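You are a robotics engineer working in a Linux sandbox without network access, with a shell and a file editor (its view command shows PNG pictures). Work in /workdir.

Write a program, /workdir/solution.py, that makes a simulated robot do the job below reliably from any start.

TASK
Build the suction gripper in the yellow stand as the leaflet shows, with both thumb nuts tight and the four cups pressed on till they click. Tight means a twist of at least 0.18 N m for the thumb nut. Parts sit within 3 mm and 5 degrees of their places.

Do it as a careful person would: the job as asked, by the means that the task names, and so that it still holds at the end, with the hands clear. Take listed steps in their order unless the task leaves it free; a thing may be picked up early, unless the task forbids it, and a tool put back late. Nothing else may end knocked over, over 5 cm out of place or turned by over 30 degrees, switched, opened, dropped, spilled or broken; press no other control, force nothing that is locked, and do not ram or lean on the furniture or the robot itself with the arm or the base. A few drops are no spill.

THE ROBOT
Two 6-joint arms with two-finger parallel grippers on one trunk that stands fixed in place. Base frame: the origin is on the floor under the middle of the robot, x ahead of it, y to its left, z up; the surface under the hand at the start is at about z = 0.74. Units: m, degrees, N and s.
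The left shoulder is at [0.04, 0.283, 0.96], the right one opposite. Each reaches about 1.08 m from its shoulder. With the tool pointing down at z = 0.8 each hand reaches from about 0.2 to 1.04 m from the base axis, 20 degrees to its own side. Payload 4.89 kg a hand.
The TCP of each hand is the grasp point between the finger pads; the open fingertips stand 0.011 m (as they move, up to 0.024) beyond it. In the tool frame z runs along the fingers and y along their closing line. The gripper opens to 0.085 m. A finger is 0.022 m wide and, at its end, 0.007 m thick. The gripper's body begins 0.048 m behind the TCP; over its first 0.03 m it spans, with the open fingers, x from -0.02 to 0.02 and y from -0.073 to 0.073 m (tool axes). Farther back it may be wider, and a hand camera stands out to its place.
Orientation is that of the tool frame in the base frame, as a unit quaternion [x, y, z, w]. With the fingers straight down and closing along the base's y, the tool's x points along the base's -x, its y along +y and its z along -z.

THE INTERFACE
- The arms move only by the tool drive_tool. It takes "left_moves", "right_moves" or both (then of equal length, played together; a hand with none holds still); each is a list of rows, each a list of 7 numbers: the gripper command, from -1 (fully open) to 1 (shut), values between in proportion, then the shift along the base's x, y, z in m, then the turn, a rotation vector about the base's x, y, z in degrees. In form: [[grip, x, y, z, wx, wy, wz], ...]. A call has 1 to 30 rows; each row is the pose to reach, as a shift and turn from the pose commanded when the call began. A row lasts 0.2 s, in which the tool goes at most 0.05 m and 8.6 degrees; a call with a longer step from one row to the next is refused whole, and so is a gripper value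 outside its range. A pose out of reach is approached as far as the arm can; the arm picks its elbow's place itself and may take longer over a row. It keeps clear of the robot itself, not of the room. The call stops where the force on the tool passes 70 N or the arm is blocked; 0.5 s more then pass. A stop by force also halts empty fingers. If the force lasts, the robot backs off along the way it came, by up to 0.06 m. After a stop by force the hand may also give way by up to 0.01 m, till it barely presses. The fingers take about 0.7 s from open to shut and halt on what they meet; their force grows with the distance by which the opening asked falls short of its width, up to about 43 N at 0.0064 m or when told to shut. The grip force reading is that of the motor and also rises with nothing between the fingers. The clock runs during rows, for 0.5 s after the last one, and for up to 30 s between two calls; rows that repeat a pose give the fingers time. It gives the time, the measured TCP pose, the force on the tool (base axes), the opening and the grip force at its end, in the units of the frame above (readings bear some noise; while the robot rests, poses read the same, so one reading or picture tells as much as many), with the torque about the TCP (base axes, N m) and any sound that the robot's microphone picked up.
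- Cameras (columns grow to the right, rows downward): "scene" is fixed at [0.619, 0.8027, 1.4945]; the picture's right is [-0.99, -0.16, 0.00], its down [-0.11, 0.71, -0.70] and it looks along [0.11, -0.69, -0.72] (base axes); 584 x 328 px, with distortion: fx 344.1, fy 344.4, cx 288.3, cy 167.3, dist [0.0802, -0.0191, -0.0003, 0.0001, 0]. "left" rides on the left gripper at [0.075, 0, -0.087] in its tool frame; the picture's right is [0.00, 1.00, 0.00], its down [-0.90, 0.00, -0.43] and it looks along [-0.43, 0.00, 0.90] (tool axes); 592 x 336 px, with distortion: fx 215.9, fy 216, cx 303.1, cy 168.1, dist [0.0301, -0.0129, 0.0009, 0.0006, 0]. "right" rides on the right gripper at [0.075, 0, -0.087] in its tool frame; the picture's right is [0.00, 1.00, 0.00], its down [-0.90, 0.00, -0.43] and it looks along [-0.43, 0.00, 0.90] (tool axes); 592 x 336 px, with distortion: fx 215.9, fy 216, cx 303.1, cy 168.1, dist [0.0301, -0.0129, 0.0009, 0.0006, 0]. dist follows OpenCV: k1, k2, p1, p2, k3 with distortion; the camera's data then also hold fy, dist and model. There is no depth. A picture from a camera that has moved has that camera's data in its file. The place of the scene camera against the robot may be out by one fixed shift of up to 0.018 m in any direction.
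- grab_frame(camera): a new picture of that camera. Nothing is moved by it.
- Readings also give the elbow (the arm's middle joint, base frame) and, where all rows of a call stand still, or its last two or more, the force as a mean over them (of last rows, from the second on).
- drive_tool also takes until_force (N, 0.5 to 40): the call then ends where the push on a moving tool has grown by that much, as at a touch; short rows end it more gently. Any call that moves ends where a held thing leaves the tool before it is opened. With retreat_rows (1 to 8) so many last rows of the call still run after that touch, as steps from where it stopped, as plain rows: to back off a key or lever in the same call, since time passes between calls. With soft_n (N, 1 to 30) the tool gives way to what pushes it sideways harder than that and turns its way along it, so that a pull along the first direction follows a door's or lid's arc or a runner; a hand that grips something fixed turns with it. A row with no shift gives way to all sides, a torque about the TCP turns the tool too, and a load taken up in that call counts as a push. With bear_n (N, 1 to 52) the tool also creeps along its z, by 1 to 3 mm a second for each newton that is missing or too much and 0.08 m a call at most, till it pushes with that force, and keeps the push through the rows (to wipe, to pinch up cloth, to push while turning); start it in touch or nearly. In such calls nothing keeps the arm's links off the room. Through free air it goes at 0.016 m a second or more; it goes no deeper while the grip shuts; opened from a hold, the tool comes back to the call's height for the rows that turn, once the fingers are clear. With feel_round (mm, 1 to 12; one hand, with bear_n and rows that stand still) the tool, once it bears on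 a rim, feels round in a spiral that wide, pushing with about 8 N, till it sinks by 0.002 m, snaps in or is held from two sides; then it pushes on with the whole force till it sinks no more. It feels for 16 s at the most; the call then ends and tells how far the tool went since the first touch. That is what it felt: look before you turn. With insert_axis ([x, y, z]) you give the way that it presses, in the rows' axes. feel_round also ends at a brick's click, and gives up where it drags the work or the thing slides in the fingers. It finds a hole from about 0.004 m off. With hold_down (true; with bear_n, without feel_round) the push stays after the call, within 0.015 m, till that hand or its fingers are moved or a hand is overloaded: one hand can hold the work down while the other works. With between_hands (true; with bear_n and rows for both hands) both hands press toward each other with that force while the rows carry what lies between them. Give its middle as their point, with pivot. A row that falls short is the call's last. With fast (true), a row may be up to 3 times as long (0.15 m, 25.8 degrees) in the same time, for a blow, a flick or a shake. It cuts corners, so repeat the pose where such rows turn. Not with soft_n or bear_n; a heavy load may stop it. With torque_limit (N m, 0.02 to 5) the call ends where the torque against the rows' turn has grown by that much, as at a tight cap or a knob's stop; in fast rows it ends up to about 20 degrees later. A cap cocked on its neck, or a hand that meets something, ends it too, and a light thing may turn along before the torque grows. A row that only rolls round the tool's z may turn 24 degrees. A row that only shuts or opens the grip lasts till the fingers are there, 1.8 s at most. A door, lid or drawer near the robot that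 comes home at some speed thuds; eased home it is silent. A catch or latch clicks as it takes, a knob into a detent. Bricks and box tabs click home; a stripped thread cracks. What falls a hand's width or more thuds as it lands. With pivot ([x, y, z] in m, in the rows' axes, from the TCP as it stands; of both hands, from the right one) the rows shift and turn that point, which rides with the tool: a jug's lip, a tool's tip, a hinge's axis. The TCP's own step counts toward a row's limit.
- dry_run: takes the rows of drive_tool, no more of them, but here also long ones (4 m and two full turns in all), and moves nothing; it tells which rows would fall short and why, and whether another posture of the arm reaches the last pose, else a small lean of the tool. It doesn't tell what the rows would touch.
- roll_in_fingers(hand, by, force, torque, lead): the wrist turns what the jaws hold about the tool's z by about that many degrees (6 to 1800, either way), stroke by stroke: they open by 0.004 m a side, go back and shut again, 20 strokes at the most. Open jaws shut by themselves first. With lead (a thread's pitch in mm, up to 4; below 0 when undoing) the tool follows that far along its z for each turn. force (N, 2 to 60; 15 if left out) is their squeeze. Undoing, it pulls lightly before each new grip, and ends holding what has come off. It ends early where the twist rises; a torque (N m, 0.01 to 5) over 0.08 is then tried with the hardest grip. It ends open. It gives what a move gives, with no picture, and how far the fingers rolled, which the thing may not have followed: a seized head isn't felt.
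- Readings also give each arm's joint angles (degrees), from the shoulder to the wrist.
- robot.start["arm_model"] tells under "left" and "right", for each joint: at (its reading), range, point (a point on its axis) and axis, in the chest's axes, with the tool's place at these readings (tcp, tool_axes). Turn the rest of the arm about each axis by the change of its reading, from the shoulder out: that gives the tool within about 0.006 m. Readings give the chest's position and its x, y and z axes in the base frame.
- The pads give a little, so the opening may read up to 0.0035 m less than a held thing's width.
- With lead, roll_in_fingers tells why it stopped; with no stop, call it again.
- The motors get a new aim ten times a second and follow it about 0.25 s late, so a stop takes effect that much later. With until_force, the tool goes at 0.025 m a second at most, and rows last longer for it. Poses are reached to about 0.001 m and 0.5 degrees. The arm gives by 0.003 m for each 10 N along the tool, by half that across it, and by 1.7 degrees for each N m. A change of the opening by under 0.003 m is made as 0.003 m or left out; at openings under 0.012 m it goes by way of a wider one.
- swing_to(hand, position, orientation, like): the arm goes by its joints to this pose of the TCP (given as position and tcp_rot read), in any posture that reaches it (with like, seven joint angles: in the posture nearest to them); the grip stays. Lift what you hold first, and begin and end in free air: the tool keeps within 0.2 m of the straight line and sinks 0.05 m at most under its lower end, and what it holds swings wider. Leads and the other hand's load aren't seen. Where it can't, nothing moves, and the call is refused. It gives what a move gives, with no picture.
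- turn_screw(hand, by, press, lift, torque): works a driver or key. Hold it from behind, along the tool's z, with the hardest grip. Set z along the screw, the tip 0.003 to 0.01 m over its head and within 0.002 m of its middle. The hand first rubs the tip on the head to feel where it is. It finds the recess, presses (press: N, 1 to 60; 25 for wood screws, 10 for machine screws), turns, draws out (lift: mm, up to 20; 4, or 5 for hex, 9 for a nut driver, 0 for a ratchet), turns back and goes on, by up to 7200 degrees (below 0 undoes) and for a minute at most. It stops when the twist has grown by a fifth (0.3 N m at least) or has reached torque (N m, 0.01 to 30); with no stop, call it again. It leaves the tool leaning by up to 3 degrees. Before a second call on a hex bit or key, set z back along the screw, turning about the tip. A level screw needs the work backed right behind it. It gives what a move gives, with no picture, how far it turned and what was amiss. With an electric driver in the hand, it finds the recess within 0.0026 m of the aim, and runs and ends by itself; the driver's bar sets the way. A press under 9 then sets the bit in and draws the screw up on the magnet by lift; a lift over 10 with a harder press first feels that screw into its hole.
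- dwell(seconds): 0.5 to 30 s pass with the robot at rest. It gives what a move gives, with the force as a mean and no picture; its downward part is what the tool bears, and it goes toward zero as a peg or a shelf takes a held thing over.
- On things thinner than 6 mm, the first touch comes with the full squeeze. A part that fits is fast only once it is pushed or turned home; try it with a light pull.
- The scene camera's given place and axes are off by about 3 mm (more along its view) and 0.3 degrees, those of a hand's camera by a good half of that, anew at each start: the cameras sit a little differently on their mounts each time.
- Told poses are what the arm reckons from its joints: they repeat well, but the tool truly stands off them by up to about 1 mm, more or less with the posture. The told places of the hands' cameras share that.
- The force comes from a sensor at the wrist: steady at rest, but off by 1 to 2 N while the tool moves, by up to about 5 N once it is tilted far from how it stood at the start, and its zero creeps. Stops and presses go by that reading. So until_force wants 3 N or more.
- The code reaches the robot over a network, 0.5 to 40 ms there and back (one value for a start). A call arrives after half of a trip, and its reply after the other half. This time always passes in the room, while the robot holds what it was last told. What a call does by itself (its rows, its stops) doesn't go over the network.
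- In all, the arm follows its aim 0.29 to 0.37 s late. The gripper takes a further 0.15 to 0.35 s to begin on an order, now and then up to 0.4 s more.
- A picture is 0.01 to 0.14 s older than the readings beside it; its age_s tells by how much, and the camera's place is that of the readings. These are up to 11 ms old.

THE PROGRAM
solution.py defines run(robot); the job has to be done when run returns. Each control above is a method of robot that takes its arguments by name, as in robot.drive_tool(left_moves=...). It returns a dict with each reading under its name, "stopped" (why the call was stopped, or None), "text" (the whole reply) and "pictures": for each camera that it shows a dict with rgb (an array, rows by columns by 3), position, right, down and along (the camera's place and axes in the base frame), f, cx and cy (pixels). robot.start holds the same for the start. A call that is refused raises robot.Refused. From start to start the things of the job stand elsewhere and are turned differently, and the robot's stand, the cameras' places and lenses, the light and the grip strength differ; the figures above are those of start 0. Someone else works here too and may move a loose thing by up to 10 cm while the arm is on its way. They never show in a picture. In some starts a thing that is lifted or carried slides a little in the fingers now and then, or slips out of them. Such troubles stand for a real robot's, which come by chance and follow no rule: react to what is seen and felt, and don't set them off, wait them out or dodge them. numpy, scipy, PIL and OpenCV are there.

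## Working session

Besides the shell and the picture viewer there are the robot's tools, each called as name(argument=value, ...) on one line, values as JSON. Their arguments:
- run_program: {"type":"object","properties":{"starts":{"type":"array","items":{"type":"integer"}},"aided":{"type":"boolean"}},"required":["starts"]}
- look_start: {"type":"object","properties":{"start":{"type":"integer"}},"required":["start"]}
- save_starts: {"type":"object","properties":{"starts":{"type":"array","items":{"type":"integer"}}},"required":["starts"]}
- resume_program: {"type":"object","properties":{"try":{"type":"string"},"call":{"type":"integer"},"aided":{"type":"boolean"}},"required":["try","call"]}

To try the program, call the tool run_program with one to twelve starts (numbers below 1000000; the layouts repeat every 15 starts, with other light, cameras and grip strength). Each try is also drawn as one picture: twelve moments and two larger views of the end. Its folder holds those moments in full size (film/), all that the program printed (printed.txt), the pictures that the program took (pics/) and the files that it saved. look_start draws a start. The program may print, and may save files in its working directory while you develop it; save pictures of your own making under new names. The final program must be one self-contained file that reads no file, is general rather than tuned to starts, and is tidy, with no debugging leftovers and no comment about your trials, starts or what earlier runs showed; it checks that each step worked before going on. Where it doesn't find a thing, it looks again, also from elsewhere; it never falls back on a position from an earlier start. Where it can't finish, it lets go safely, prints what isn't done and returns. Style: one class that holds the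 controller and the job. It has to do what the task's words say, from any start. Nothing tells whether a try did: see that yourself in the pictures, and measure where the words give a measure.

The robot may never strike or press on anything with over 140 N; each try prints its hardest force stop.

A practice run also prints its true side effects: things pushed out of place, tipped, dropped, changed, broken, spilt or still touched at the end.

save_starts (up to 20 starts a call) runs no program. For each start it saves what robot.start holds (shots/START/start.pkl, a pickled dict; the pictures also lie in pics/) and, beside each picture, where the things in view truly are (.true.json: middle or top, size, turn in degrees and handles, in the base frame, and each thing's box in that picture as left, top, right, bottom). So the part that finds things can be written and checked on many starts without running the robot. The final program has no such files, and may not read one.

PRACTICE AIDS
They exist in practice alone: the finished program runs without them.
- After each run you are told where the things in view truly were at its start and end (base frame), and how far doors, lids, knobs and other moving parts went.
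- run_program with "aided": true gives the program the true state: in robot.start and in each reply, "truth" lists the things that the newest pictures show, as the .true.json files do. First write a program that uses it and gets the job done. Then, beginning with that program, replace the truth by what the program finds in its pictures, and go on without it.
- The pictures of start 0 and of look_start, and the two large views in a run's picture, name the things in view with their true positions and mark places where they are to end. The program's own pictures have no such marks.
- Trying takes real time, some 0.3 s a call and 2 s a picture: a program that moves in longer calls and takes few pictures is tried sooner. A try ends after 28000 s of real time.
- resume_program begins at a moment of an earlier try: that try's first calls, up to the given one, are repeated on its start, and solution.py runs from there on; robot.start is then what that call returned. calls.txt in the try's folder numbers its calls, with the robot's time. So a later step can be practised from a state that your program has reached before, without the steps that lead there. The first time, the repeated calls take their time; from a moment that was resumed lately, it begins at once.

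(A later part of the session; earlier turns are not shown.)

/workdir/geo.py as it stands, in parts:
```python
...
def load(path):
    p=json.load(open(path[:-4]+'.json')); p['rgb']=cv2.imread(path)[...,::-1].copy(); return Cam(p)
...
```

run_program(starts=[5,6,7,8,9,10,11,12,13,14,15], aided=true)

```text
start 5: the program ran to its end; ended at 73 s after 62 calls; force stops 0; side effects: none; picture: runs/012_start5/film.png
truly, at the start (base frame, m): ejector housing middle [0.957, 0.294, 0.777], turned 13.0 degrees; ejector cartridge middle [0.788, -0.274, 0.759], turned -158.0 degrees; ejector cartridge middle [0.696, -0.39, 0.759], turned -18.0 degrees; silencer middle [0.981, -0.344, 0.759], turned 0.0 degrees; gasket middle [0.794, 0.246, 0.756], turned -74.0 degrees; cup bar middle [0.699, 0.042, 0.756], turned -88.0 degrees; bronze strainer middle [0.763, 0.112, 0.75], turned 129.0 degrees; bronze strainer middle [0.831, -0.146, 0.75], turned -25.0 degrees; bronze strainer middle [0.869, -0.389, 0.75], turned -130.0 degrees; bronze strainer middle [0.753, -0.116, 0.75], turned 77.0 degrees; thumb nut middle [0.658, 0.264, 0.753], turned 106.0 degrees; thumb nut middle [0.905, 0.113, 0.753], turned 142.0 degrees; bellows cup middle [0.663, -0.247, 0.76], turned 136.0 degrees; bellows cup middle [0.951, -0.118, 0.76], turned -80.0 degrees; bellows cup middle [0.977, -0.047, 0.76], turned -140.0 degrees; bellows cup middle [0.738, -0.301, 0.76], turned 109.0 degrees
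truly, at the end (base frame, m): ejector housing middle [0.957, 0.294, 0.777], turned 13.0 degrees; ejector cartridge middle [0.788, -0.274, 0.759], turned -158.0 degrees; ejector cartridge middle [0.696, -0.39, 0.759], turned -18.0 degrees; silencer middle [0.981, -0.344, 0.759], turned 0.0 degrees; gasket middle [0.794, 0.246, 0.756], turned -74.0 degrees; cup bar middle [0.699, 0.042, 0.756], turned -88.0 degrees; bronze strainer middle [0.763, 0.112, 0.75], turned 129.0 degrees; bronze strainer middle [0.831, -0.146, 0.75], turned -25.0 degrees; bronze strainer middle [0.869, -0.389, 0.75], turned -130.0 degrees; bronze strainer middle [0.753, -0.116, 0.75], turned 77.0 degrees; thumb nut middle [0.658, 0.264, 0.753], turned 106.0 degrees; thumb nut middle [0.905, 0.113, 0.753], turned 142.0 degrees; bellows cup middle [0.663, -0.247, 0.76], turned 136.0 degrees; bellows cup middle [0.951, -0.118, 0.76], turned -80.0 degrees; bellows cup middle [0.977, -0.047, 0.76], turned -140.0 degrees; bellows cup middle [0.738, -0.301, 0.76], turned 109.0 degrees
16 ['bellows cup', 'bellows cup', 'bellows cup', 'bellows cup', 'bronze strainer', 'bronze strainer', 'bronze strainer', 'bronze strainer', 'cup bar', 'ejector cartridge', 'ejector cartridge', 'ejector housing', 'gasket', 'silencer', 'thumb nut', 'thumb nut']

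start 6: the program ran to its end; ended at 84 s after 70 calls; force stops 0; side effects: none; picture: runs/012_start6/film.png
truly, at the start (base frame, m): ejector housing middle [0.949, 0.35, 0.777], turned 83.0 degrees; ejector cartridge middle [0.975, -0.262, 0.759], turned 69.0 degrees; ejector cartridge middle [0.747, -0.049, 0.759], turned 168.0 degrees; silencer middle [0.707, -0.196, 0.759], turned 105.0 degrees; gasket middle [0.755, 0.23, 0.756], turned -75.0 degrees; cup bar middle [0.68, 0.001, 0.756], turned -90.0 degrees; bronze strainer middle [0.683, -0.319, 0.75], turned -107.0 degrees; bronze strainer middle [0.86, 0.05, 0.758], turned -11.0 degrees; bronze strainer middle [0.786, -0.257, 0.75], turned 110.0 degrees; bronze strainer middle [0.766, -0.34, 0.75], turned -32.0 degrees; thumb nut middle [0.71, 0.358, 0.753], turned 13.0 degrees; thumb nut middle [1.007, 0.146, 0.753], turned 54.0 degrees; bellows cup middle [0.76, 0.102, 0.76], turned -75.0 degrees; bellows cup middle [0.85, -0.409, 0.76], turned -147.0 degrees; bellows cup middle [0.943, 0.064, 0.76], turned 146.0 degrees; bellows cup middle [0.946, -0.11, 0.76], turned 58.0 degrees
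truly, at the end (base frame, m): ejector housing middle [0.949, 0.35, 0.777], turned 83.0 degrees; ejector cartridge middle [0.975, -0.262, 0.759], turned 69.0 degrees; ejector cartridge middle [0.747, -0.049, 0.759], turned 168.0 degrees; silencer middle [0.707, -0.196, 0.759], turned 105.0 degrees; gasket middle [0.755, 0.23, 0.756], turned -75.0 degrees; cup bar middle [0.68, 0.001, 0.756], turned -90.0 degrees; bronze strainer middle [0.683, -0.319, 0.75], turned -107.0 degrees; bronze strainer middle [0.86, 0.05, 0.758], turned -11.0 degrees; bronze strainer middle [0.786, -0.257, 0.75], turned 110.0 degrees; bronze strainer middle [0.766, -0.34, 0.75], turned -32.0 degrees; thumb nut middle [0.71, 0.358, 0.753], turned 13.0 degrees; thumb nut middle [1.007, 0.146, 0.753], turned 54.0 degrees; bellows cup middle [0.76, 0.102, 0.76], turned -75.0 degrees; bellows cup middle [0.85, -0.409, 0.76], turned -147.0 degrees; bellows cup middle [0.943, 0.064, 0.76], turned 146.0 degrees; bellows cup middle [0.946, -0.11, 0.76], turned 58.0 degrees
17 ['bellows cup', 'bellows cup', 'bellows cup', 'bellows cup', 'bronze strainer', 'bronze strainer', 'bronze strainer', 'bronze strainer', 'cup bar', 'ejector cartridge', 'ejector cartridge', 'ejector housing', 'gasket', 'silencer', 'thumb nut', 'thumb nut', 'white parts block']

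start 7: the program ran to its end; ended at 76 s after 66 calls; force stops 0; side effects: none; picture: runs/012_start7/film.png
truly, at the start (base frame, m): ejector housing middle [0.96, 0.266, 0.777], turned 88.0 degrees; ejector cartridge middle [0.72, -0.098, 0.759], turned 84.0 degrees; ejector cartridge middle [0.781, 0.091, 0.759], turned 54.0 degrees; silencer middle [0.944, 0.112, 0.759], turned -15.0 degrees; gasket middle [0.851, 0.438, 0.756], turned -70.0 degrees; cup bar middle [0.72, 0.153, 0.756], turned 92.0 degrees; bronze strainer middle [0.773, 0.133, 0.75], turned 40.0 degrees; bronze strainer middle [0.831, 0.191, 0.758], turned -92.0 degrees; bronze strainer middle [1.049, -0.155, 0.75], turned -105.0 degrees; bronze strainer middle [0.801, -0.006, 0.75], turned -99.0 degrees; thumb nut middle [0.748, 0.544, 0.753], turned -121.0 degrees; thumb nut middle [0.699, 0.343, 0.753], turned 108.0 degrees; bellows cup middle [0.728, -0.046, 0.76], turned -66.0 degrees; bellows cup middle [0.856, -0.253, 0.76], turned 16.0 degrees; bellows cup middle [0.94, 0.05, 0.76], turned 146.0 degrees; bellows cup middle [0.751, -0.183, 0.76], turned 163.0 degrees
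truly, at the end (base frame, m): ejector housing middle [0.96, 0.266, 0.777], turned 88.0 degrees; ejector cartridge middle [0.72, -0.098, 0.759], turned 84.0 degrees; ejector cartridge middle [0.781, 0.091, 0.759], turned 54.0 degrees; silencer middle [0.944, 0.112, 0.759], turned -15.0 degrees; gasket middle [0.851, 0.438, 0.756], turned -70.0 degrees; cup bar middle [0.72, 0.153, 0.756], turned 92.0 degrees; bronze strainer middle [0.773, 0.133, 0.75], turned 40.0 degrees; bronze strainer middle [0.831, 0.191, 0.758], turned -92.0 degrees; bronze strainer middle [1.049, -0.155, 0.75], turned -105.0 degrees; bronze strainer middle [0.801, -0.006, 0.75], turned -99.0 degrees; thumb nut middle [0.748, 0.544, 0.753], turned -121.0 degrees; thumb nut middle [0.699, 0.343, 0.753], turned 108.0 degrees; bellows cup middle [0.728, -0.046, 0.76], turned -66.0 degrees; bellows cup middle [0.856, -0.253, 0.76], turned 16.0 degrees; bellows cup middle [0.94, 0.05, 0.76], turned 146.0 degrees; bellows cup middle [0.751, -0.183, 0.76], turned 163.0 degrees
16 ['bellows cup', 'bellows cup', 'bellows cup', 'bellows cup', 'bronze strainer', 'bronze strainer', 'bronze strainer', 'bronze strainer', 'cup bar', 'ejector cartridge', 'ejector cartridge', 'ejector housing', 'gasket', 'silencer', 'thumb nut', 'thumb nut']

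start 8: the program ran to its end; ended at 73 s after 62 calls; force stops 0; side effects: none; picture: runs/012_start8/film.png
truly, at the start (base frame, m): ejector housing middle [0.911, 0.271, 0.777], turned -103.0 degrees; ejector cartridge middle [0.661, 0.016, 0.759], turned -67.0 degrees; ejector cartridge middle [0.812, -0.286, 0.759], turned 4.0 degrees; silencer middle [0.849, -0.15, 0.759], turned -153.0 degrees; gasket middle [0.815, 0.275, 0.756], turned -90.0 degrees; cup bar middle [0.71, 0.184, 0.756], turned -104.0 degrees; bronze strainer middle [0.944, -0.056, 0.75], turned 125.0 degrees; bronze strainer middle [0.966, 0.142, 0.75], turned 156.0 degrees; bronze strainer middle [0.992, -0.311, 0.75], turned 37.0 degrees; bronze strainer middle [0.829, -0.032, 0.758], turned -41.0 degrees; thumb nut middle [0.707, 0.396, 0.753], turned -6.0 degrees; thumb nut middle [1.007, 0.267, 0.753], turned -125.0 degrees; bellows cup middle [0.652, -0.258, 0.76], turned -47.0 degrees; bellows cup middle [0.782, -0.16, 0.76], turned -83.0 degrees; bellows cup middle [0.779, -0.379, 0.76], turned -170.0 degrees; bellows cup middle [0.759, -0.271, 0.76], turned 67.0 degrees
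truly, at the end (base frame, m): ejector housing middle [0.911, 0.271, 0.777], turned -103.0 degrees; ejector cartridge middle [0.661, 0.016, 0.759], turned -67.0 degrees; ejector cartridge middle [0.812, -0.286, 0.759], turned 4.0 degrees; silencer middle [0.849, -0.15, 0.759], turned -153.0 degrees; gasket middle [0.815, 0.275, 0.756], turned -90.0 degrees; cup bar middle [0.71, 0.184, 0.756], turned -104.0 degrees; bronze strainer middle [0.944, -0.056, 0.75], turned 125.0 degrees; bronze strainer middle [0.966, 0.142, 0.75], turned 156.0 degrees; bronze strainer middle [0.992, -0.311, 0.75], turned 37.0 degrees; bronze strainer middle [0.829, -0.032, 0.758], turned -41.0 degrees; thumb nut middle [0.707, 0.396, 0.753], turned -6.0 degrees; thumb nut middle [1.007, 0.267, 0.753], turned -125.0 degrees; bellows cup middle [0.652, -0.258, 0.76], turned -47.0 degrees; bellows cup middle [0.782, -0.16, 0.76], turned -83.0 degrees; bellows cup middle [0.779, -0.379, 0.76], turned -170.0 degrees; bellows cup middle [0.759, -0.271, 0.76], turned 67.0 degrees
16 ['bellows cup', 'bellows cup', 'bellows cup', 'bellows cup', 'bronze strainer', 'bronze strainer', 'bronze strainer', 'bronze strainer', 'cup bar', 'ejector cartridge', 'ejector cartridge', 'ejector housing', 'gasket', 'silencer', 'thumb nut', 'thumb nut']

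start 9: the program ran to its end; ended at 75 s after 62 calls; force stops 0; side effects: none; picture: runs/012_start9/film.png
truly, at the start (base frame, m): ejector housing middle [0.998, 0.337, 0.777], turned -166.0 degrees; ejector cartridge middle [0.97, -0.099, 0.759], turned -154.0 degrees; ejector cartridge middle [0.731, -0.133, 0.759], turned -20.0 degrees; silencer middle [0.786, -0.303, 0.759], turned -110.0 degrees; gasket middle [0.844, 0.297, 0.756], turned -78.0 degrees; cup bar middle [0.668, 0.021, 0.756], turned -94.0 degrees; bronze strainer middle [0.774, 0.013, 0.75], turned -146.0 degrees; bronze strainer middle [0.873, -0.394, 0.75], turned 131.0 degrees; bronze strainer middle [0.993, -0.32, 0.75], turned -87.0 degrees; bronze strainer middle [0.783, -0.151, 0.75], turned 151.0 degrees; thumb nut middle [0.687, 0.244, 0.753], turned -171.0 degrees; thumb nut middle [0.681, 0.197, 0.753], turned -6.0 degrees; bellows cup middle [0.914, -0.127, 0.76], turned 29.0 degrees; bellows cup middle [0.73, -0.224, 0.76], turned -10.0 degrees; bellows cup middle [0.947, -0.023, 0.76], turned 77.0 degrees; bellows cup middle [0.707, -0.294, 0.76], turned 23.0 degrees
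truly, at the end (base frame, m): ejector housing middle [0.998, 0.337, 0.777], turned -166.0 degrees; ejector cartridge middle [0.97, -0.099, 0.759], turned -154.0 degrees; ejector cartridge middle [0.731, -0.133, 0.759], turned -20.0 degrees; silencer middle [0.786, -0.303, 0.759], turned -110.0 degrees; gasket middle [0.844, 0.297, 0.756], turned -78.0 degrees; cup bar middle [0.668, 0.021, 0.756], turned -94.0 degrees; bronze strainer middle [0.774, 0.013, 0.75], turned -146.0 degrees; bronze strainer middle [0.873, -0.394, 0.75], turned 131.0 degrees; bronze strainer middle [0.993, -0.32, 0.75], turned -87.0 degrees; bronze strainer middle [0.783, -0.151, 0.75], turned 151.0 degrees; thumb nut middle [0.687, 0.244, 0.753], turned -171.0 degrees; thumb nut middle [0.681, 0.197, 0.753], turned -6.0 degrees; bellows cup middle [0.914, -0.127, 0.76], turned 29.0 degrees; bellows cup middle [0.73, -0.224, 0.76], turned -10.0 degrees; bellows cup middle [0.947, -0.023, 0.76], turned 77.0 degrees; bellows cup middle [0.707, -0.294, 0.76], turned 23.0 degrees
16 ['bellows cup', 'bellows cup', 'bellows cup', 'bellows cup', 'bronze strainer', 'bronze strainer', 'bronze strainer', 'bronze strainer', 'cup bar', 'ejector cartridge', 'ejector cartridge', 'ejector housing', 'gasket', 'silencer', 'thumb nut', 'thumb nut']

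start 10: the program ran to its end; ended at 78 s after 66 calls; force stops 0; side effects: none; picture: runs/012_start10/film.png
truly, at the start (base frame, m): ejector housing middle [0.927, 0.457, 0.777], turned -87.0 degrees; ejector cartridge middle [0.737, -0.083, 0.759], turned 76.0 degrees; ejector cartridge middle [0.968, 0.234, 0.759], turned -142.0 degrees; silencer middle [0.965, 0.12, 0.759], turned 116.0 degrees; gasket middle [0.758, 0.454, 0.756], turned -112.0 degrees; cup bar middle [0.707, 0.204, 0.756], turned 74.0 degrees; bronze strainer middle [0.769, -0.188, 0.75], turned 11.0 degrees; bronze strainer middle [0.754, -0.156, 0.75], turned 97.0 degrees; bronze strainer middle [0.978, 0.069, 0.75], turned -93.0 degrees; bronze strainer middle [0.666, -0.12, 0.75], turned 127.0 degrees; thumb nut middle [1.056, 0.495, 0.753], turned 139.0 degrees; thumb nut middle [0.783, 0.631, 0.753], turned 77.0 degrees; bellows cup middle [0.665, 0.004, 0.76], turned 99.0 degrees; bellows cup middle [0.663, -0.067, 0.76], turned -52.0 degrees; bellows cup middle [0.758, 0.008, 0.76], turned 136.0 degrees; bellows cup middle [0.791, -0.073, 0.76], turned -75.0 degrees
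truly, at the end (base frame, m): ejector housing middle [0.927, 0.457, 0.777], turned -87.0 degrees; ejector cartridge middle [0.737, -0.083, 0.759], turned 76.0 degrees; ejector cartridge middle [0.968, 0.234, 0.759], turned -142.0 degrees; silencer middle [0.965, 0.12, 0.759], turned 116.0 degrees; gasket middle [0.758, 0.454, 0.756], turned -112.0 degrees; cup bar middle [0.707, 0.204, 0.756], turned 74.0 degrees; bronze strainer middle [0.769, -0.188, 0.75], turned 11.0 degrees; bronze strainer middle [0.754, -0.156, 0.75], turned 97.0 degrees; bronze strainer middle [0.978, 0.069, 0.75], turned -93.0 degrees; bronze strainer middle [0.666, -0.12, 0.75], turned 127.0 degrees; thumb nut middle [1.056, 0.495, 0.753], turned 139.0 degrees; thumb nut middle [0.783, 0.631, 0.753], turned 77.0 degrees; bellows cup middle [0.665, 0.004, 0.76], turned 99.0 degrees; bellows cup middle [0.663, -0.067, 0.76], turned -52.0 degrees; bellows cup middle [0.758, 0.008, 0.76], turned 136.0 degrees; bellows cup middle [0.791, -0.073, 0.76], turned -75.0 degrees
16 ['bellows cup', 'bellows cup', 'bellows cup', 'bellows cup', 'bronze strainer', 'bronze strainer', 'bronze strainer', 'bronze strainer', 'cup bar', 'ejector cartridge', 'ejector cartridge', 'ejector housing', 'gasket', 'silencer', 'thumb nut', 'thumb nut']

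start 11: the program ran to its end; ended at 71 s after 62 calls; force stops 0; side effects: none; picture: runs/012_start11/film.png
truly, at the start (base frame, m): ejector housing middle [0.97, 0.363, 0.777], turned 38.0 degrees; ejector cartridge middle [0.734, -0.283, 0.759], turned -171.0 degrees; ejector cartridge middle [0.976, -0.181, 0.759], turned -162.0 degrees; silencer middle [1.05, -0.286, 0.759], turned -51.0 degrees; gasket middle [0.822, 0.278, 0.756], turned -103.0 degrees; cup bar middle [0.723, 0.023, 0.756], turned -92.0 degrees; bronze strainer middle [0.662, -0.014, 0.75], turned 54.0 degrees; bronze strainer middle [0.73, -0.225, 0.75], turned 56.0 degrees; bronze strainer middle [0.869, -0.139, 0.75], turned -81.0 degrees; bronze strainer middle [0.655, -0.125, 0.75], turned -80.0 degrees; thumb nut middle [0.9, 0.127, 0.753], turned -140.0 degrees; thumb nut middle [0.701, 0.237, 0.753], turned -43.0 degrees; bellows cup middle [0.637, 0.14, 0.76], turned -103.0 degrees; bellows cup middle [0.805, -0.14, 0.76], turned -143.0 degrees; bellows cup middle [0.666, -0.291, 0.76], turned -148.0 degrees; bellows cup middle [0.956, -0.109, 0.76], turned -49.0 degrees
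truly, at the end (base frame, m): ejector housing middle [0.97, 0.363, 0.777], turned 38.0 degrees; ejector cartridge middle [0.734, -0.283, 0.759], turned -171.0 degrees; ejector cartridge middle [0.976, -0.181, 0.759], turned -162.0 degrees; silencer middle [1.05, -0.286, 0.759], turned -51.0 degrees; gasket middle [0.822, 0.278, 0.756], turned -103.0 degrees; cup bar middle [0.723, 0.023, 0.756], turned -92.0 degrees; bronze strainer middle [0.662, -0.014, 0.75], turned 54.0 degrees; bronze strainer middle [0.73, -0.225, 0.75], turned 56.0 degrees; bronze strainer middle [0.869, -0.139, 0.75], turned -81.0 degrees; bronze strainer middle [0.655, -0.125, 0.75], turned -80.0 degrees; thumb nut middle [0.9, 0.127, 0.753], turned -140.0 degrees; thumb nut middle [0.701, 0.237, 0.753], turned -43.0 degrees; bellows cup middle [0.637, 0.14, 0.76], turned -103.0 degrees; bellows cup middle [0.805, -0.14, 0.76], turned -143.0 degrees; bellows cup middle [0.666, -0.291, 0.76], turned -148.0 degrees; bellows cup middle [0.956, -0.109, 0.76], turned -49.0 degrees
16 ['bellows cup', 'bellows cup', 'bellows cup', 'bellows cup', 'bronze strainer', 'bronze strainer', 'bronze strainer', 'bronze strainer', 'cup bar', 'ejector cartridge', 'ejector cartridge', 'ejector housing', 'gasket', 'silencer', 'thumb nut', 'thumb nut']

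start 12: the program ran to its end; ended at 76 s after 62 calls; force stops 0; side effects: none; picture: runs/012_start12/film.png
truly, at the start (base frame, m): ejector housing middle [0.956, 0.303, 0.777], turned 121.0 degrees; ejector cartridge middle [1.028, -0.36, 0.759], turned -16.0 degrees; ejector cartridge middle [1.032, -0.186, 0.759], turned 128.0 degrees; silencer middle [0.775, -0.247, 0.759], turned 119.0 degrees; gasket middle [0.832, 0.298, 0.756], turned -86.0 degrees; cup bar middle [0.695, 0.202, 0.756], turned 103.0 degrees; bronze strainer middle [0.86, 0.032, 0.758], turned -75.0 degrees; bronze strainer middle [0.713, -0.198, 0.75], turned 163.0 degrees; bronze strainer middle [1.043, -0.279, 0.75], turned -134.0 degrees; bronze strainer middle [0.794, 0.042, 0.75], turned 148.0 degrees; thumb nut middle [0.807, 0.427, 0.753], turned -141.0 degrees; thumb nut middle [0.737, 0.037, 0.753], turned 71.0 degrees; bellows cup middle [0.714, -0.087, 0.76], turned -114.0 degrees; bellows cup middle [0.995, 0.033, 0.76], turned -118.0 degrees; bellows cup middle [0.734, -0.334, 0.76], turned -114.0 degrees; bellows cup middle [0.64, -0.323, 0.76], turned -49.0 degrees
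truly, at the end (base frame, m): ejector housing middle [0.956, 0.303, 0.777], turned 121.0 degrees; ejector cartridge middle [1.028, -0.36, 0.759], turned -16.0 degrees; ejector cartridge middle [1.032, -0.186, 0.759], turned 128.0 degrees; silencer middle [0.775, -0.247, 0.759], turned 119.0 degrees; gasket middle [0.832, 0.298, 0.756], turned -86.0 degrees; cup bar middle [0.695, 0.202, 0.756], turned 103.0 degrees; bronze strainer middle [0.86, 0.032, 0.758], turned -75.0 degrees; bronze strainer middle [0.713, -0.198, 0.75], turned 163.0 degrees; bronze strainer middle [1.043, -0.279, 0.75], turned -134.0 degrees; bronze strainer middle [0.794, 0.042, 0.75], turned 148.0 degrees; thumb nut middle [0.807, 0.427, 0.753], turned -141.0 degrees; thumb nut middle [0.737, 0.037, 0.753], turned 71.0 degrees; bellows cup middle [0.714, -0.087, 0.76], turned -114.0 degrees; bellows cup middle [0.995, 0.033, 0.76], turned -118.0 degrees; bellows cup middle [0.734, -0.334, 0.76], turned -114.0 degrees; bellows cup middle [0.64, -0.323, 0.76], turned -49.0 degrees
16 ['bellows cup', 'bellows cup', 'bellows cup', 'bellows cup', 'bronze strainer', 'bronze strainer', 'bronze strainer', 'bronze strainer', 'cup bar', 'ejector cartridge', 'ejector cartridge', 'ejector housing', 'gasket', 'silencer', 'thumb nut', 'thumb nut']

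start 13: the program ran to its end; ended at 79 s after 66 calls; force stops 0; side effects: none; picture: runs/012_start13/film.png
truly, at the start (base frame, m): ejector housing middle [0.701, 0.261, 0.777], turned 97.0 degrees; ejector cartridge middle [1.002, -0.273, 0.759], turned 1.0 degrees; ejector cartridge middle [0.948, -0.286, 0.759], turned 62.0 degrees; silencer middle [0.73, 0.066, 0.759], turned 125.0 degrees; gasket middle [0.845, 0.346, 0.756], turned -78.0 degrees; cup bar middle [0.961, 0.07, 0.756], turned -101.0 degrees; bronze strainer middle [0.747, -0.005, 0.75], turned 153.0 degrees; bronze strainer middle [0.799, -0.059, 0.75], turned 123.0 degrees; bronze strainer middle [0.813, -0.268, 0.75], turned 7.0 degrees; bronze strainer middle [0.861, -0.293, 0.75], turned 110.0 degrees; thumb nut middle [0.717, 0.387, 0.753], turned -86.0 degrees; thumb nut middle [0.854, 0.486, 0.753], turned 123.0 degrees; bellows cup middle [0.671, 0.115, 0.76], turned -132.0 degrees; bellows cup middle [0.664, -0.071, 0.76], turned 90.0 degrees; bellows cup middle [0.734, -0.063, 0.76], turned 64.0 degrees; bellows cup middle [0.994, -0.21, 0.76], turned -79.0 degrees
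truly, at the end (base frame, m): ejector housing middle [0.701, 0.261, 0.777], turned 97.0 degrees; ejector cartridge middle [1.002, -0.273, 0.759], turned 1.0 degrees; ejector cartridge middle [0.948, -0.286, 0.759], turned 62.0 degrees; silencer middle [0.73, 0.066, 0.759], turned 125.0 degrees; gasket middle [0.845, 0.346, 0.756], turned -78.0 degrees; cup bar middle [0.961, 0.07, 0.756], turned -101.0 degrees; bronze strainer middle [0.747, -0.005, 0.75], turned 153.0 degrees; bronze strainer middle [0.799, -0.059, 0.75], turned 123.0 degrees; bronze strainer middle [0.813, -0.268, 0.75], turned 7.0 degrees; bronze strainer middle [0.861, -0.293, 0.75], turned 110.0 degrees; thumb nut middle [0.717, 0.387, 0.753], turned -86.0 degrees; thumb nut middle [0.854, 0.486, 0.753], turned 123.0 degrees; bellows cup middle [0.671, 0.115, 0.76], turned -132.0 degrees; bellows cup middle [0.664, -0.071, 0.76], turned 90.0 degrees; bellows cup middle [0.734, -0.063, 0.76], turned 64.0 degrees; bellows cup middle [0.994, -0.21, 0.76], turned -79.0 degrees
17 ['bellows cup', 'bellows cup', 'bellows cup', 'bellows cup', 'bronze strainer', 'bronze strainer', 'bronze strainer', 'bronze strainer', 'cup bar', 'ejector cartridge', 'ejector cartridge', 'ejector housing', 'gasket', 'gasket rest', 'silencer', 'thumb nut', 'thumb nut']

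start 14: the program ran to its end; ended at 76 s after 66 calls; force stops 0; side effects: none; picture: runs/012_start14/film.png
truly, at the start (base frame, m): ejector housing middle [0.931, 0.251, 0.777], turned 119.0 degrees; ejector cartridge middle [0.776, -0.223, 0.759], turned 25.0 degrees; ejector cartridge middle [0.78, 0.172, 0.759], turned 148.0 degrees; silencer middle [0.951, 0.111, 0.759], turned -141.0 degrees; gasket middle [0.756, 0.404, 0.756], turned -116.0 degrees; cup bar middle [0.717, 0.171, 0.756], turned -91.0 degrees; bronze strainer middle [0.776, -0.14, 0.75], turned 75.0 degrees; bronze strainer middle [0.976, -0.214, 0.75], turned -159.0 degrees; bronze strainer middle [0.855, 0.101, 0.758], turned 102.0 degrees; bronze strainer middle [0.656, -0.168, 0.75], turned -129.0 degrees; thumb nut middle [0.659, 0.106, 0.753], turned -91.0 degrees; thumb nut middle [0.655, 0.316, 0.753], turned -140.0 degrees; bellows cup middle [0.717, -0.037, 0.76], turned 21.0 degrees; bellows cup middle [0.954, 0.025, 0.76], turned -137.0 degrees; bellows cup middle [0.8, -0.038, 0.76], turned -13.0 degrees; bellows cup middle [0.786, -0.295, 0.76], turned -103.0 degrees
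truly, at the end (base frame, m): ejector housing middle [0.931, 0.251, 0.777], turned 119.0 degrees; ejector cartridge middle [0.776, -0.223, 0.759], turned 25.0 degrees; ejector cartridge middle [0.78, 0.172, 0.759], turned 148.0 degrees; silencer middle [0.951, 0.111, 0.759], turned -141.0 degrees; gasket middle [0.756, 0.404, 0.756], turned -116.0 degrees; cup bar middle [0.717, 0.171, 0.756], turned -91.0 degrees; bronze strainer middle [0.776, -0.14, 0.75], turned 75.0 degrees; bronze strainer middle [0.976, -0.214, 0.75], turned -159.0 degrees; bronze strainer middle [0.855, 0.101, 0.758], turned 102.0 degrees; bronze strainer middle [0.656, -0.168, 0.75], turned -129.0 degrees; thumb nut middle [0.659, 0.106, 0.753], turned -91.0 degrees; thumb nut middle [0.655, 0.316, 0.753], turned -140.0 degrees; bellows cup middle [0.717, -0.037, 0.76], turned 21.0 degrees; bellows cup middle [0.954, 0.025, 0.76], turned -137.0 degrees; bellows cup middle [0.8, -0.038, 0.76], turned -13.0 degrees; bellows cup middle [0.786, -0.295, 0.76], turned -103.0 degrees
16 ['bellows cup', 'bellows cup', 'bellows cup', 'bellows cup', 'bronze strainer', 'bronze strainer', 'bronze strainer', 'bronze strainer', 'cup bar', 'ejector cartridge', 'ejector cartridge', 'ejector housing', 'gasket', 'silencer', 'thumb nut', 'thumb nut']

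start 15: the program ran to its end; ended at 79 s after 66 calls; force stops 0; side effects: none; picture: runs/012_start15/film.png
truly, at the start (base frame, m): ejector housing middle [0.906, 0.318, 0.777], turned 86.0 degrees; ejector cartridge middle [0.963, 0.034, 0.759], turned 144.0 degrees; ejector cartridge middle [0.721, -0.079, 0.759], turned 118.0 degrees; silencer middle [0.987, -0.103, 0.759], turned -165.0 degrees; gasket middle [0.783, 0.418, 0.756], turned -96.0 degrees; cup bar middle [0.717, 0.091, 0.756], turned 89.0 degrees; bronze strainer middle [0.789, -0.291, 0.75], turned 144.0 degrees; bronze strainer middle [0.939, 0.159, 0.75], turned 27.0 degrees; bronze strainer middle [0.679, -0.147, 0.75], turned 10.0 degrees; bronze strainer middle [0.867, -0.044, 0.75], turned 15.0 degrees; thumb nut middle [0.904, 0.486, 0.753], turned -138.0 degrees; thumb nut middle [1.008, 0.217, 0.753], turned 132.0 degrees; bellows cup middle [0.638, 0.125, 0.76], turned 144.0 degrees; bellows cup middle [0.656, -0.066, 0.76], turned -85.0 degrees; bellows cup middle [0.787, -0.083, 0.76], turned 50.0 degrees; bellows cup middle [0.764, -0.188, 0.76], turned -42.0 degrees
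truly, at the end (base frame, m): ejector housing middle [0.906, 0.318, 0.777], turned 86.0 degrees; ejector cartridge middle [0.963, 0.034, 0.759], turned 144.0 degrees; ejector cartridge middle [0.721, -0.079, 0.759], turned 118.0 degrees; silencer middle [0.987, -0.103, 0.759], turned -165.0 degrees; gasket middle [0.783, 0.418, 0.756], turned -96.0 degrees; cup bar middle [0.717, 0.091, 0.756], turned 89.0 degrees; bronze strainer middle [0.789, -0.291, 0.75], turned 144.0 degrees; bronze strainer middle [0.939, 0.159, 0.75], turned 27.0 degrees; bronze strainer middle [0.679, -0.147, 0.75], turned 10.0 degrees; bronze strainer middle [0.867, -0.044, 0.75], turned 15.0 degrees; thumb nut middle [0.904, 0.486, 0.753], turned -138.0 degrees; thumb nut middle [1.008, 0.217, 0.753], turned 132.0 degrees; bellows cup middle [0.638, 0.125, 0.76], turned 144.0 degrees; bellows cup middle [0.656, -0.066, 0.76], turned -85.0 degrees; bellows cup middle [0.787, -0.083, 0.76], turned 50.0 degrees; bellows cup middle [0.764, -0.188, 0.76], turned -42.0 degrees
16 ['bellows cup', 'bellows cup', 'bellows cup', 'bellows cup', 'bronze strainer', 'bronze strainer', 'bronze strainer', 'bronze strainer', 'cup bar', 'ejector cartridge', 'ejector cartridge', 'ejector housing', 'gasket', 'silencer', 'thumb nut', 'thumb nut']
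```

```bash
cd /workdir; ls -la --time-style=full-iso runs/012*/printed.txt; ls runs/012_start5 runs/012_start5/pics | head -30
```

```text
-rw-r--r-- 1 agent agent 260 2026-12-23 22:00:35.104229920 +0000 runs/012_start10/printed.txt
-rw-r--r-- 1 agent agent 260 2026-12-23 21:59:59.420228214 +0000 runs/012_start11/printed.txt
-rw-r--r-- 1 agent agent 260 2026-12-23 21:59:59.372228212 +0000 runs/012_start12/printed.txt
-rw-r--r-- 1 agent agent 275 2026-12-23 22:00:40.256230166 +0000 runs/012_start13/printed.txt
-rw-r--r-- 1 agent agent 260 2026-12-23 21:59:59.980228241 +0000 runs/012_start14/printed.txt
-rw-r--r-- 1 agent agent 260 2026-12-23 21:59:57.228228109 +0000 runs/012_start15/printed.txt
-rw-r--r-- 1 agent agent 260 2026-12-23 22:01:12.000231684 +0000 runs/012_start5/printed.txt
-rw-r--r-- 1 agent agent 281 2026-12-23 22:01:15.792231865 +0000 runs/012_start6/printed.txt
-rw-r--r-- 1 agent agent 260 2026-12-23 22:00:36.020229964 +0000 runs/012_start7/printed.txt
-rw-r--r-- 1 agent agent 260 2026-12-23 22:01:09.188231549 +0000 runs/012_start8/printed.txt
-rw-r--r-- 1 agent agent 260 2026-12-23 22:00:39.472230129 +0000 runs/012_start9/printed.txt
runs/012_start5:
calls.txt
data.pkl
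film
film.png
pics
printed.txt
solution.py

runs/012_start5/pics:
000_left.json
000_left.png
000_right.json
000_right.png
000_scene.json
000_scene.png
003_left.json
003_left.png
006_left.json
006_left.png
008_left.json
008_left.png
010_left.json
010_left.png
014_right.json
014_right.png
016_right.json
016_right.png
019_right.json
019_right.png
```

```bash
cd /workdir; cat > data.py <<'EOF'
import pickle,glob,numpy as np,cv2
def D(s): return pickle.load(open(glob.glob(f'runs/01[12]_start{s}/data.pkl')[0],'rb'))
def T(s):
    t={}
    for p in D(s):
        l=p['truth'] or []
        if isinstance(l,dict): l=l['things']
        for i in l: t[(i['name'],tuple(i['centre']))]=i
    return list(t.values())
def grid(ims,out,cols,s=1,flip=True,labels=None):
    a=[]
    for k,im in enumerate(ims):
        if im.ndim==2: im=np.dstack([im]*3)
        im=np.ascontiguousarray(im[::-1,::-1,::-1] if flip else im[...,::-1]).astype(np.uint8)
        if s!=1: im=cv2.resize(im,None,fx=s,fy=s,interpolation=cv2.INTER_AREA if s<1 else cv2.INTER_CUBIC)
        if labels is not None: cv2.putText(im,str(labels[k]),(4,14),0,0.45,(0,255,255),1)
        a.append(im)
    H=max(i.shape[0] for i in a);W=max(i.shape[1] for i in a)
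    a=[cv2.copyMakeBorder(i,0,H-i.shape[0],0,W-i.shape[1],0) for i in a]
    while len(a)%cols: a.append(a[0]*0)
    cv2.imwrite(out,np.vstack([np.hstack(a[i:i+cols]) for i in range(0,len(a),cols)]))
EOF
python3 -c "
from data import *
d=D(10); grid([p['rgb'] for p in d[:8]]+[d[-1]['rgb']],'pics/a.png',3)
grid([D(s)[1]['rgb'] for s in range(1,16)],'pics/b.png',4,0.8,labels=range(1,16))
"
```

```text
(no output)
```

View /workdir/pics/a.png

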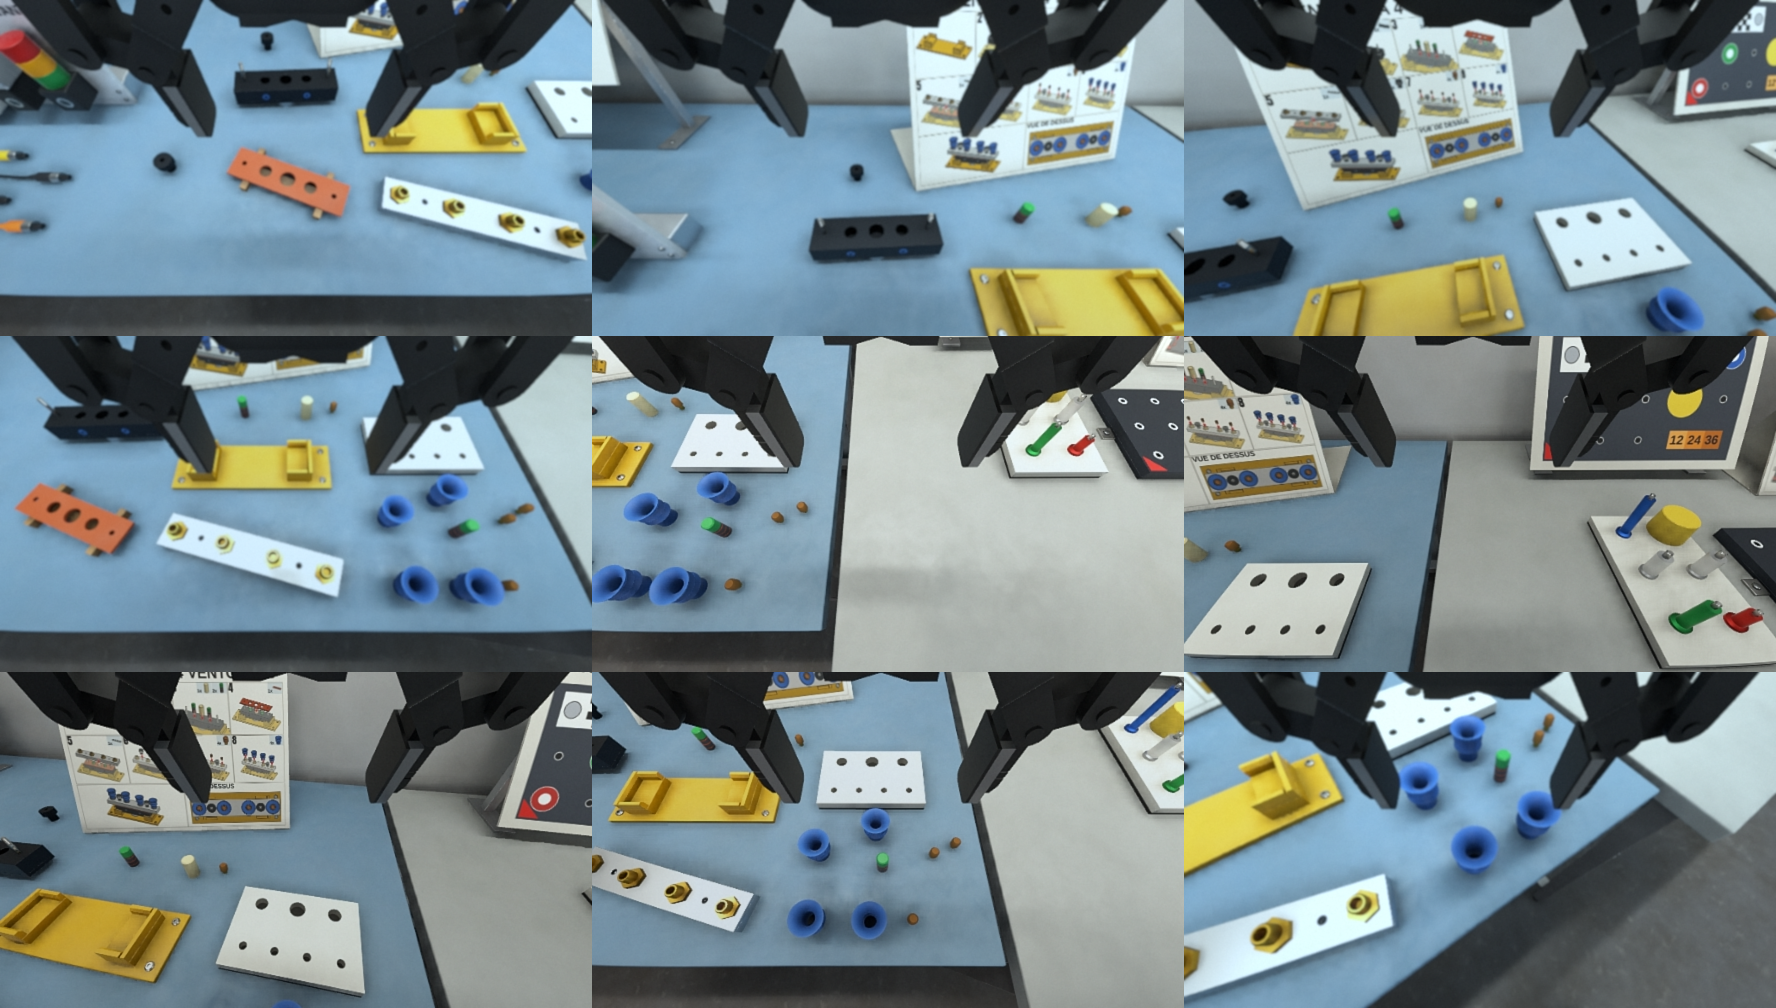

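View /workdir/pics/b.png

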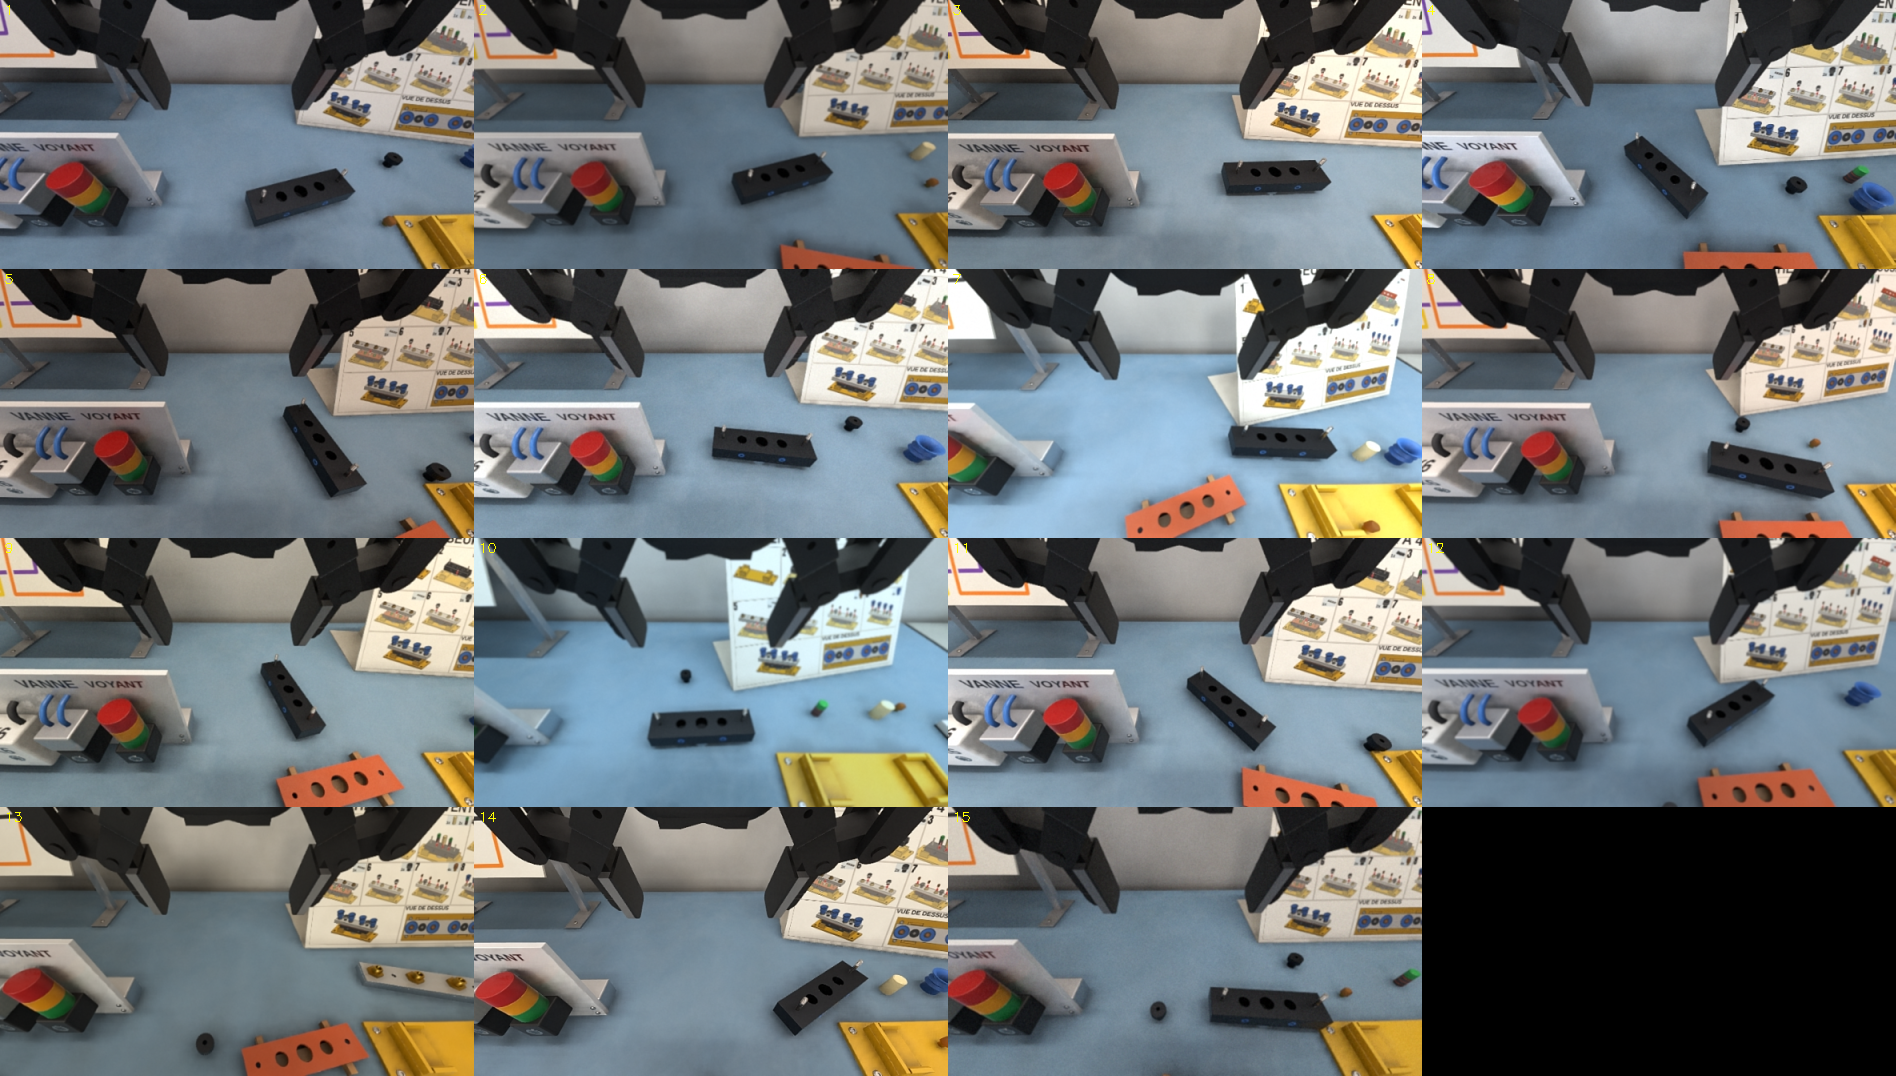

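```bash
cd /workdir; python3 -c "
from data import *
from scipy.spatial.transform import Rotation as Rot
ims=[]
for s in (3,7):
  p=D(s)[1]; im=p['rgb'][::-1,::-1]
  c=np.hstack([im[0:150,120:240],im[0:150,340:460]])
  ims.append((255*(c/255.)**0.6).astype(np.uint8))
grid(ims,'pics/a.png',2,4,flip=False)
for s in range(1,16):
  d=D(s)
  for p in (d[0],d[4]):
    R=Rot.from_quat(p['q']); 
    print(s,p['hand'],np.round(1000*R.inv().apply(np.array(p['position'])-p['p']),1),np.round(R.inv().apply(p['along']),4),np.round(R.inv().apply(p['right']),4),p['w'],p['f'],p['cx'],p['cy'])
"
```

```text
1 left [ 74.8  -0.8 -87. ] [-4.291e-01  4.000e-04  9.033e-01] [-8.e-04  1.e+00 -9.e-04] 0.0853 215.9 303.1 168.1
1 right [ 74.2  -0.4 -87.1] [-4.294e-01  3.000e-04  9.031e-01] [ 5.e-04  1.e+00 -1.e-04] 0.0853 215.9 303.1 168.1
2 left [ 73.9   0.7 -87.1] [-0.4305  0.0026  0.9026] [ 0.0013  1.     -0.0022] 0.0851 215.9 303.1 168.1
2 right [ 75.4   1.  -86.7] [-0.4311  0.0015  0.9023] [ 8.0e-04  1.0e+00 -1.3e-03] 0.0851 215.9 303.1 168.1
3 left [ 75.4  -1.  -87.3] [-4.305e-01  4.000e-04  9.026e-01] [ 4.e-04  1.e+00 -3.e-04] 0.0853 215.9 303.1 168.1
3 right [ 74.4  -0.9 -87.2] [-4.308e-01  7.000e-04  9.025e-01] [ 5.e-04  1.e+00 -5.e-04] 0.0853 215.9 303.1 168.1
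4 left [ 75.9   0.6 -86.9] [-4.292e-01  5.000e-04  9.032e-01] [ 4.e-04  1.e+00 -4.e-04] 0.0851 215.9 303.1 168.1
4 right [ 75.8  -0.7 -87.4] [-0.4303  0.0013  0.9027] [ 0.001   1.     -0.0011] 0.0851 215.9 303.1 168.1
5 left [ 76.1  -0.1 -87.3] [-0.4293  0.001   0.9031] [ 0.      1.     -0.0011] 0.0852 215.9 303.1 168.1
5 right [ 75.7  -1.3 -87.1] [-0.4298  0.0012  0.9029] [ 8.e-04  1.e+00 -9.e-04] 0.0852 215.9 303.1 168.1
6 left [ 73.9  -0.  -87.2] [-0.4302 -0.0012  0.9027] [-8.e-04  1.e+00  1.e-03] 0.0852 215.9 303.1 168.1
6 right [ 74.6   0.4 -87.2] [-0.4302 -0.0011  0.9027] [-1.8e-03  1.0e+00  2.0e-04] 0.0852 215.9 303.1 168.1
7 left [ 74.7   1.  -87.3] [-4.311e-01 -3.000e-04  9.023e-01] [8.e-04 1.e+00 7.e-04] 0.0853 215.9 303.1 168.1
7 right [ 75.8   0.6 -87.4] [-0.4309 -0.0013  0.9024] [-7.0e-04  1.0e+00  1.1e-03] 0.0853 215.9 303.1 168.1
8 left [ 74.1   0.7 -87.3] [-4.300e-01  5.000e-04  9.029e-01] [-2.e-04  1.e+00 -6.e-04] 0.0853 215.9 303.1 168.1
8 right [ 75.4   1.3 -87. ] [-4.311e-01 -9.000e-04  9.023e-01] [-1.6e-03  1.0e+00  3.0e-04] 0.0853 215.9 303.1 168.1
9 left [ 74.4  -0.7 -87.3] [-0.4301 -0.0014  0.9028] [-2.1e-03  1.0e+00  5.0e-04] 0.0853 215.9 303.1 168.1
9 right [ 74.6   0.3 -87.2] [-4.296e-01 -5.000e-04  9.031e-01] [-0.0013  1.      0.    ] 0.0853 215.9 303.1 168.1
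10 left [ 74.4  -1.  -87.4] [-4.298e-01  5.000e-04  9.029e-01] [-6.e-04  1.e+00 -9.e-04] 0.0852 215.9 303.1 168.1
10 right [ 74.3  -0.4 -86.9] [-4.315e-01  8.000e-04  9.021e-01] [-0.0013  1.     -0.0015] 0.0852 215.9 303.1 168.1
11 left [ 75.6  -1.  -87.2] [-4.303e-01 -3.000e-04  9.026e-01] [-1.1e-03  1.0e+00 -1.0e-04] 0.0853 215.9 303.1 168.1
11 right [ 74.3  -0.5 -87.2] [-0.4293 -0.0012  0.9032] [-2.1e-03  1.0e+00  4.0e-04] 0.0853 215.9 303.1 168.1
12 left [ 73.9   0.6 -87.2] [-0.4299 -0.001   0.9029] [-1.e-03  1.e+00  6.e-04] 0.0851 215.9 303.1 168.1
12 right [ 75.1   1.6 -87.3] [-4.294e-01  2.000e-04  9.031e-01] [-1.e-03  1.e+00 -6.e-04] 0.0851 215.9 303.1 168.1
13 left [ 76.3  -0.2 -87.2] [-0.4301 -0.001   0.9028] [-1.2e-03  1.0e+00  5.0e-04] 0.0852 215.9 303.1 168.1
13 right [ 75.2  -1.3 -87.2] [-4.309e-01 -2.000e-04  9.024e-01] [-1.4e-03  1.0e+00 -5.0e-04] 0.0852 215.9 303.1 168.1
14 left [ 75.2   0.5 -87. ] [-4.315e-01 -1.000e-04  9.022e-01] [3.e-04 1.e+00 3.e-04] 0.0853 215.9 303.1 168.1
14 right [ 75.1   1.1 -87.4] [-4.311e-01  1.000e-04  9.023e-01] [-2.e-04  1.e+00 -2.e-04] 0.0853 215.9 303.1 168.1
15 left [ 76.4  -0.8 -87.2] [-4.315e-01  3.000e-04  9.021e-01] [-4.e-04  1.e+00 -4.e-04] 0.0851 215.9 303.1 168.1
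15 right [ 74.7  -1.1 -87.2] [-4.298e-01 -9.000e-04  9.029e-01] [-1.8e-03  1.0e+00  1.0e-04] 0.0851 215.9 303.1 168.1
```

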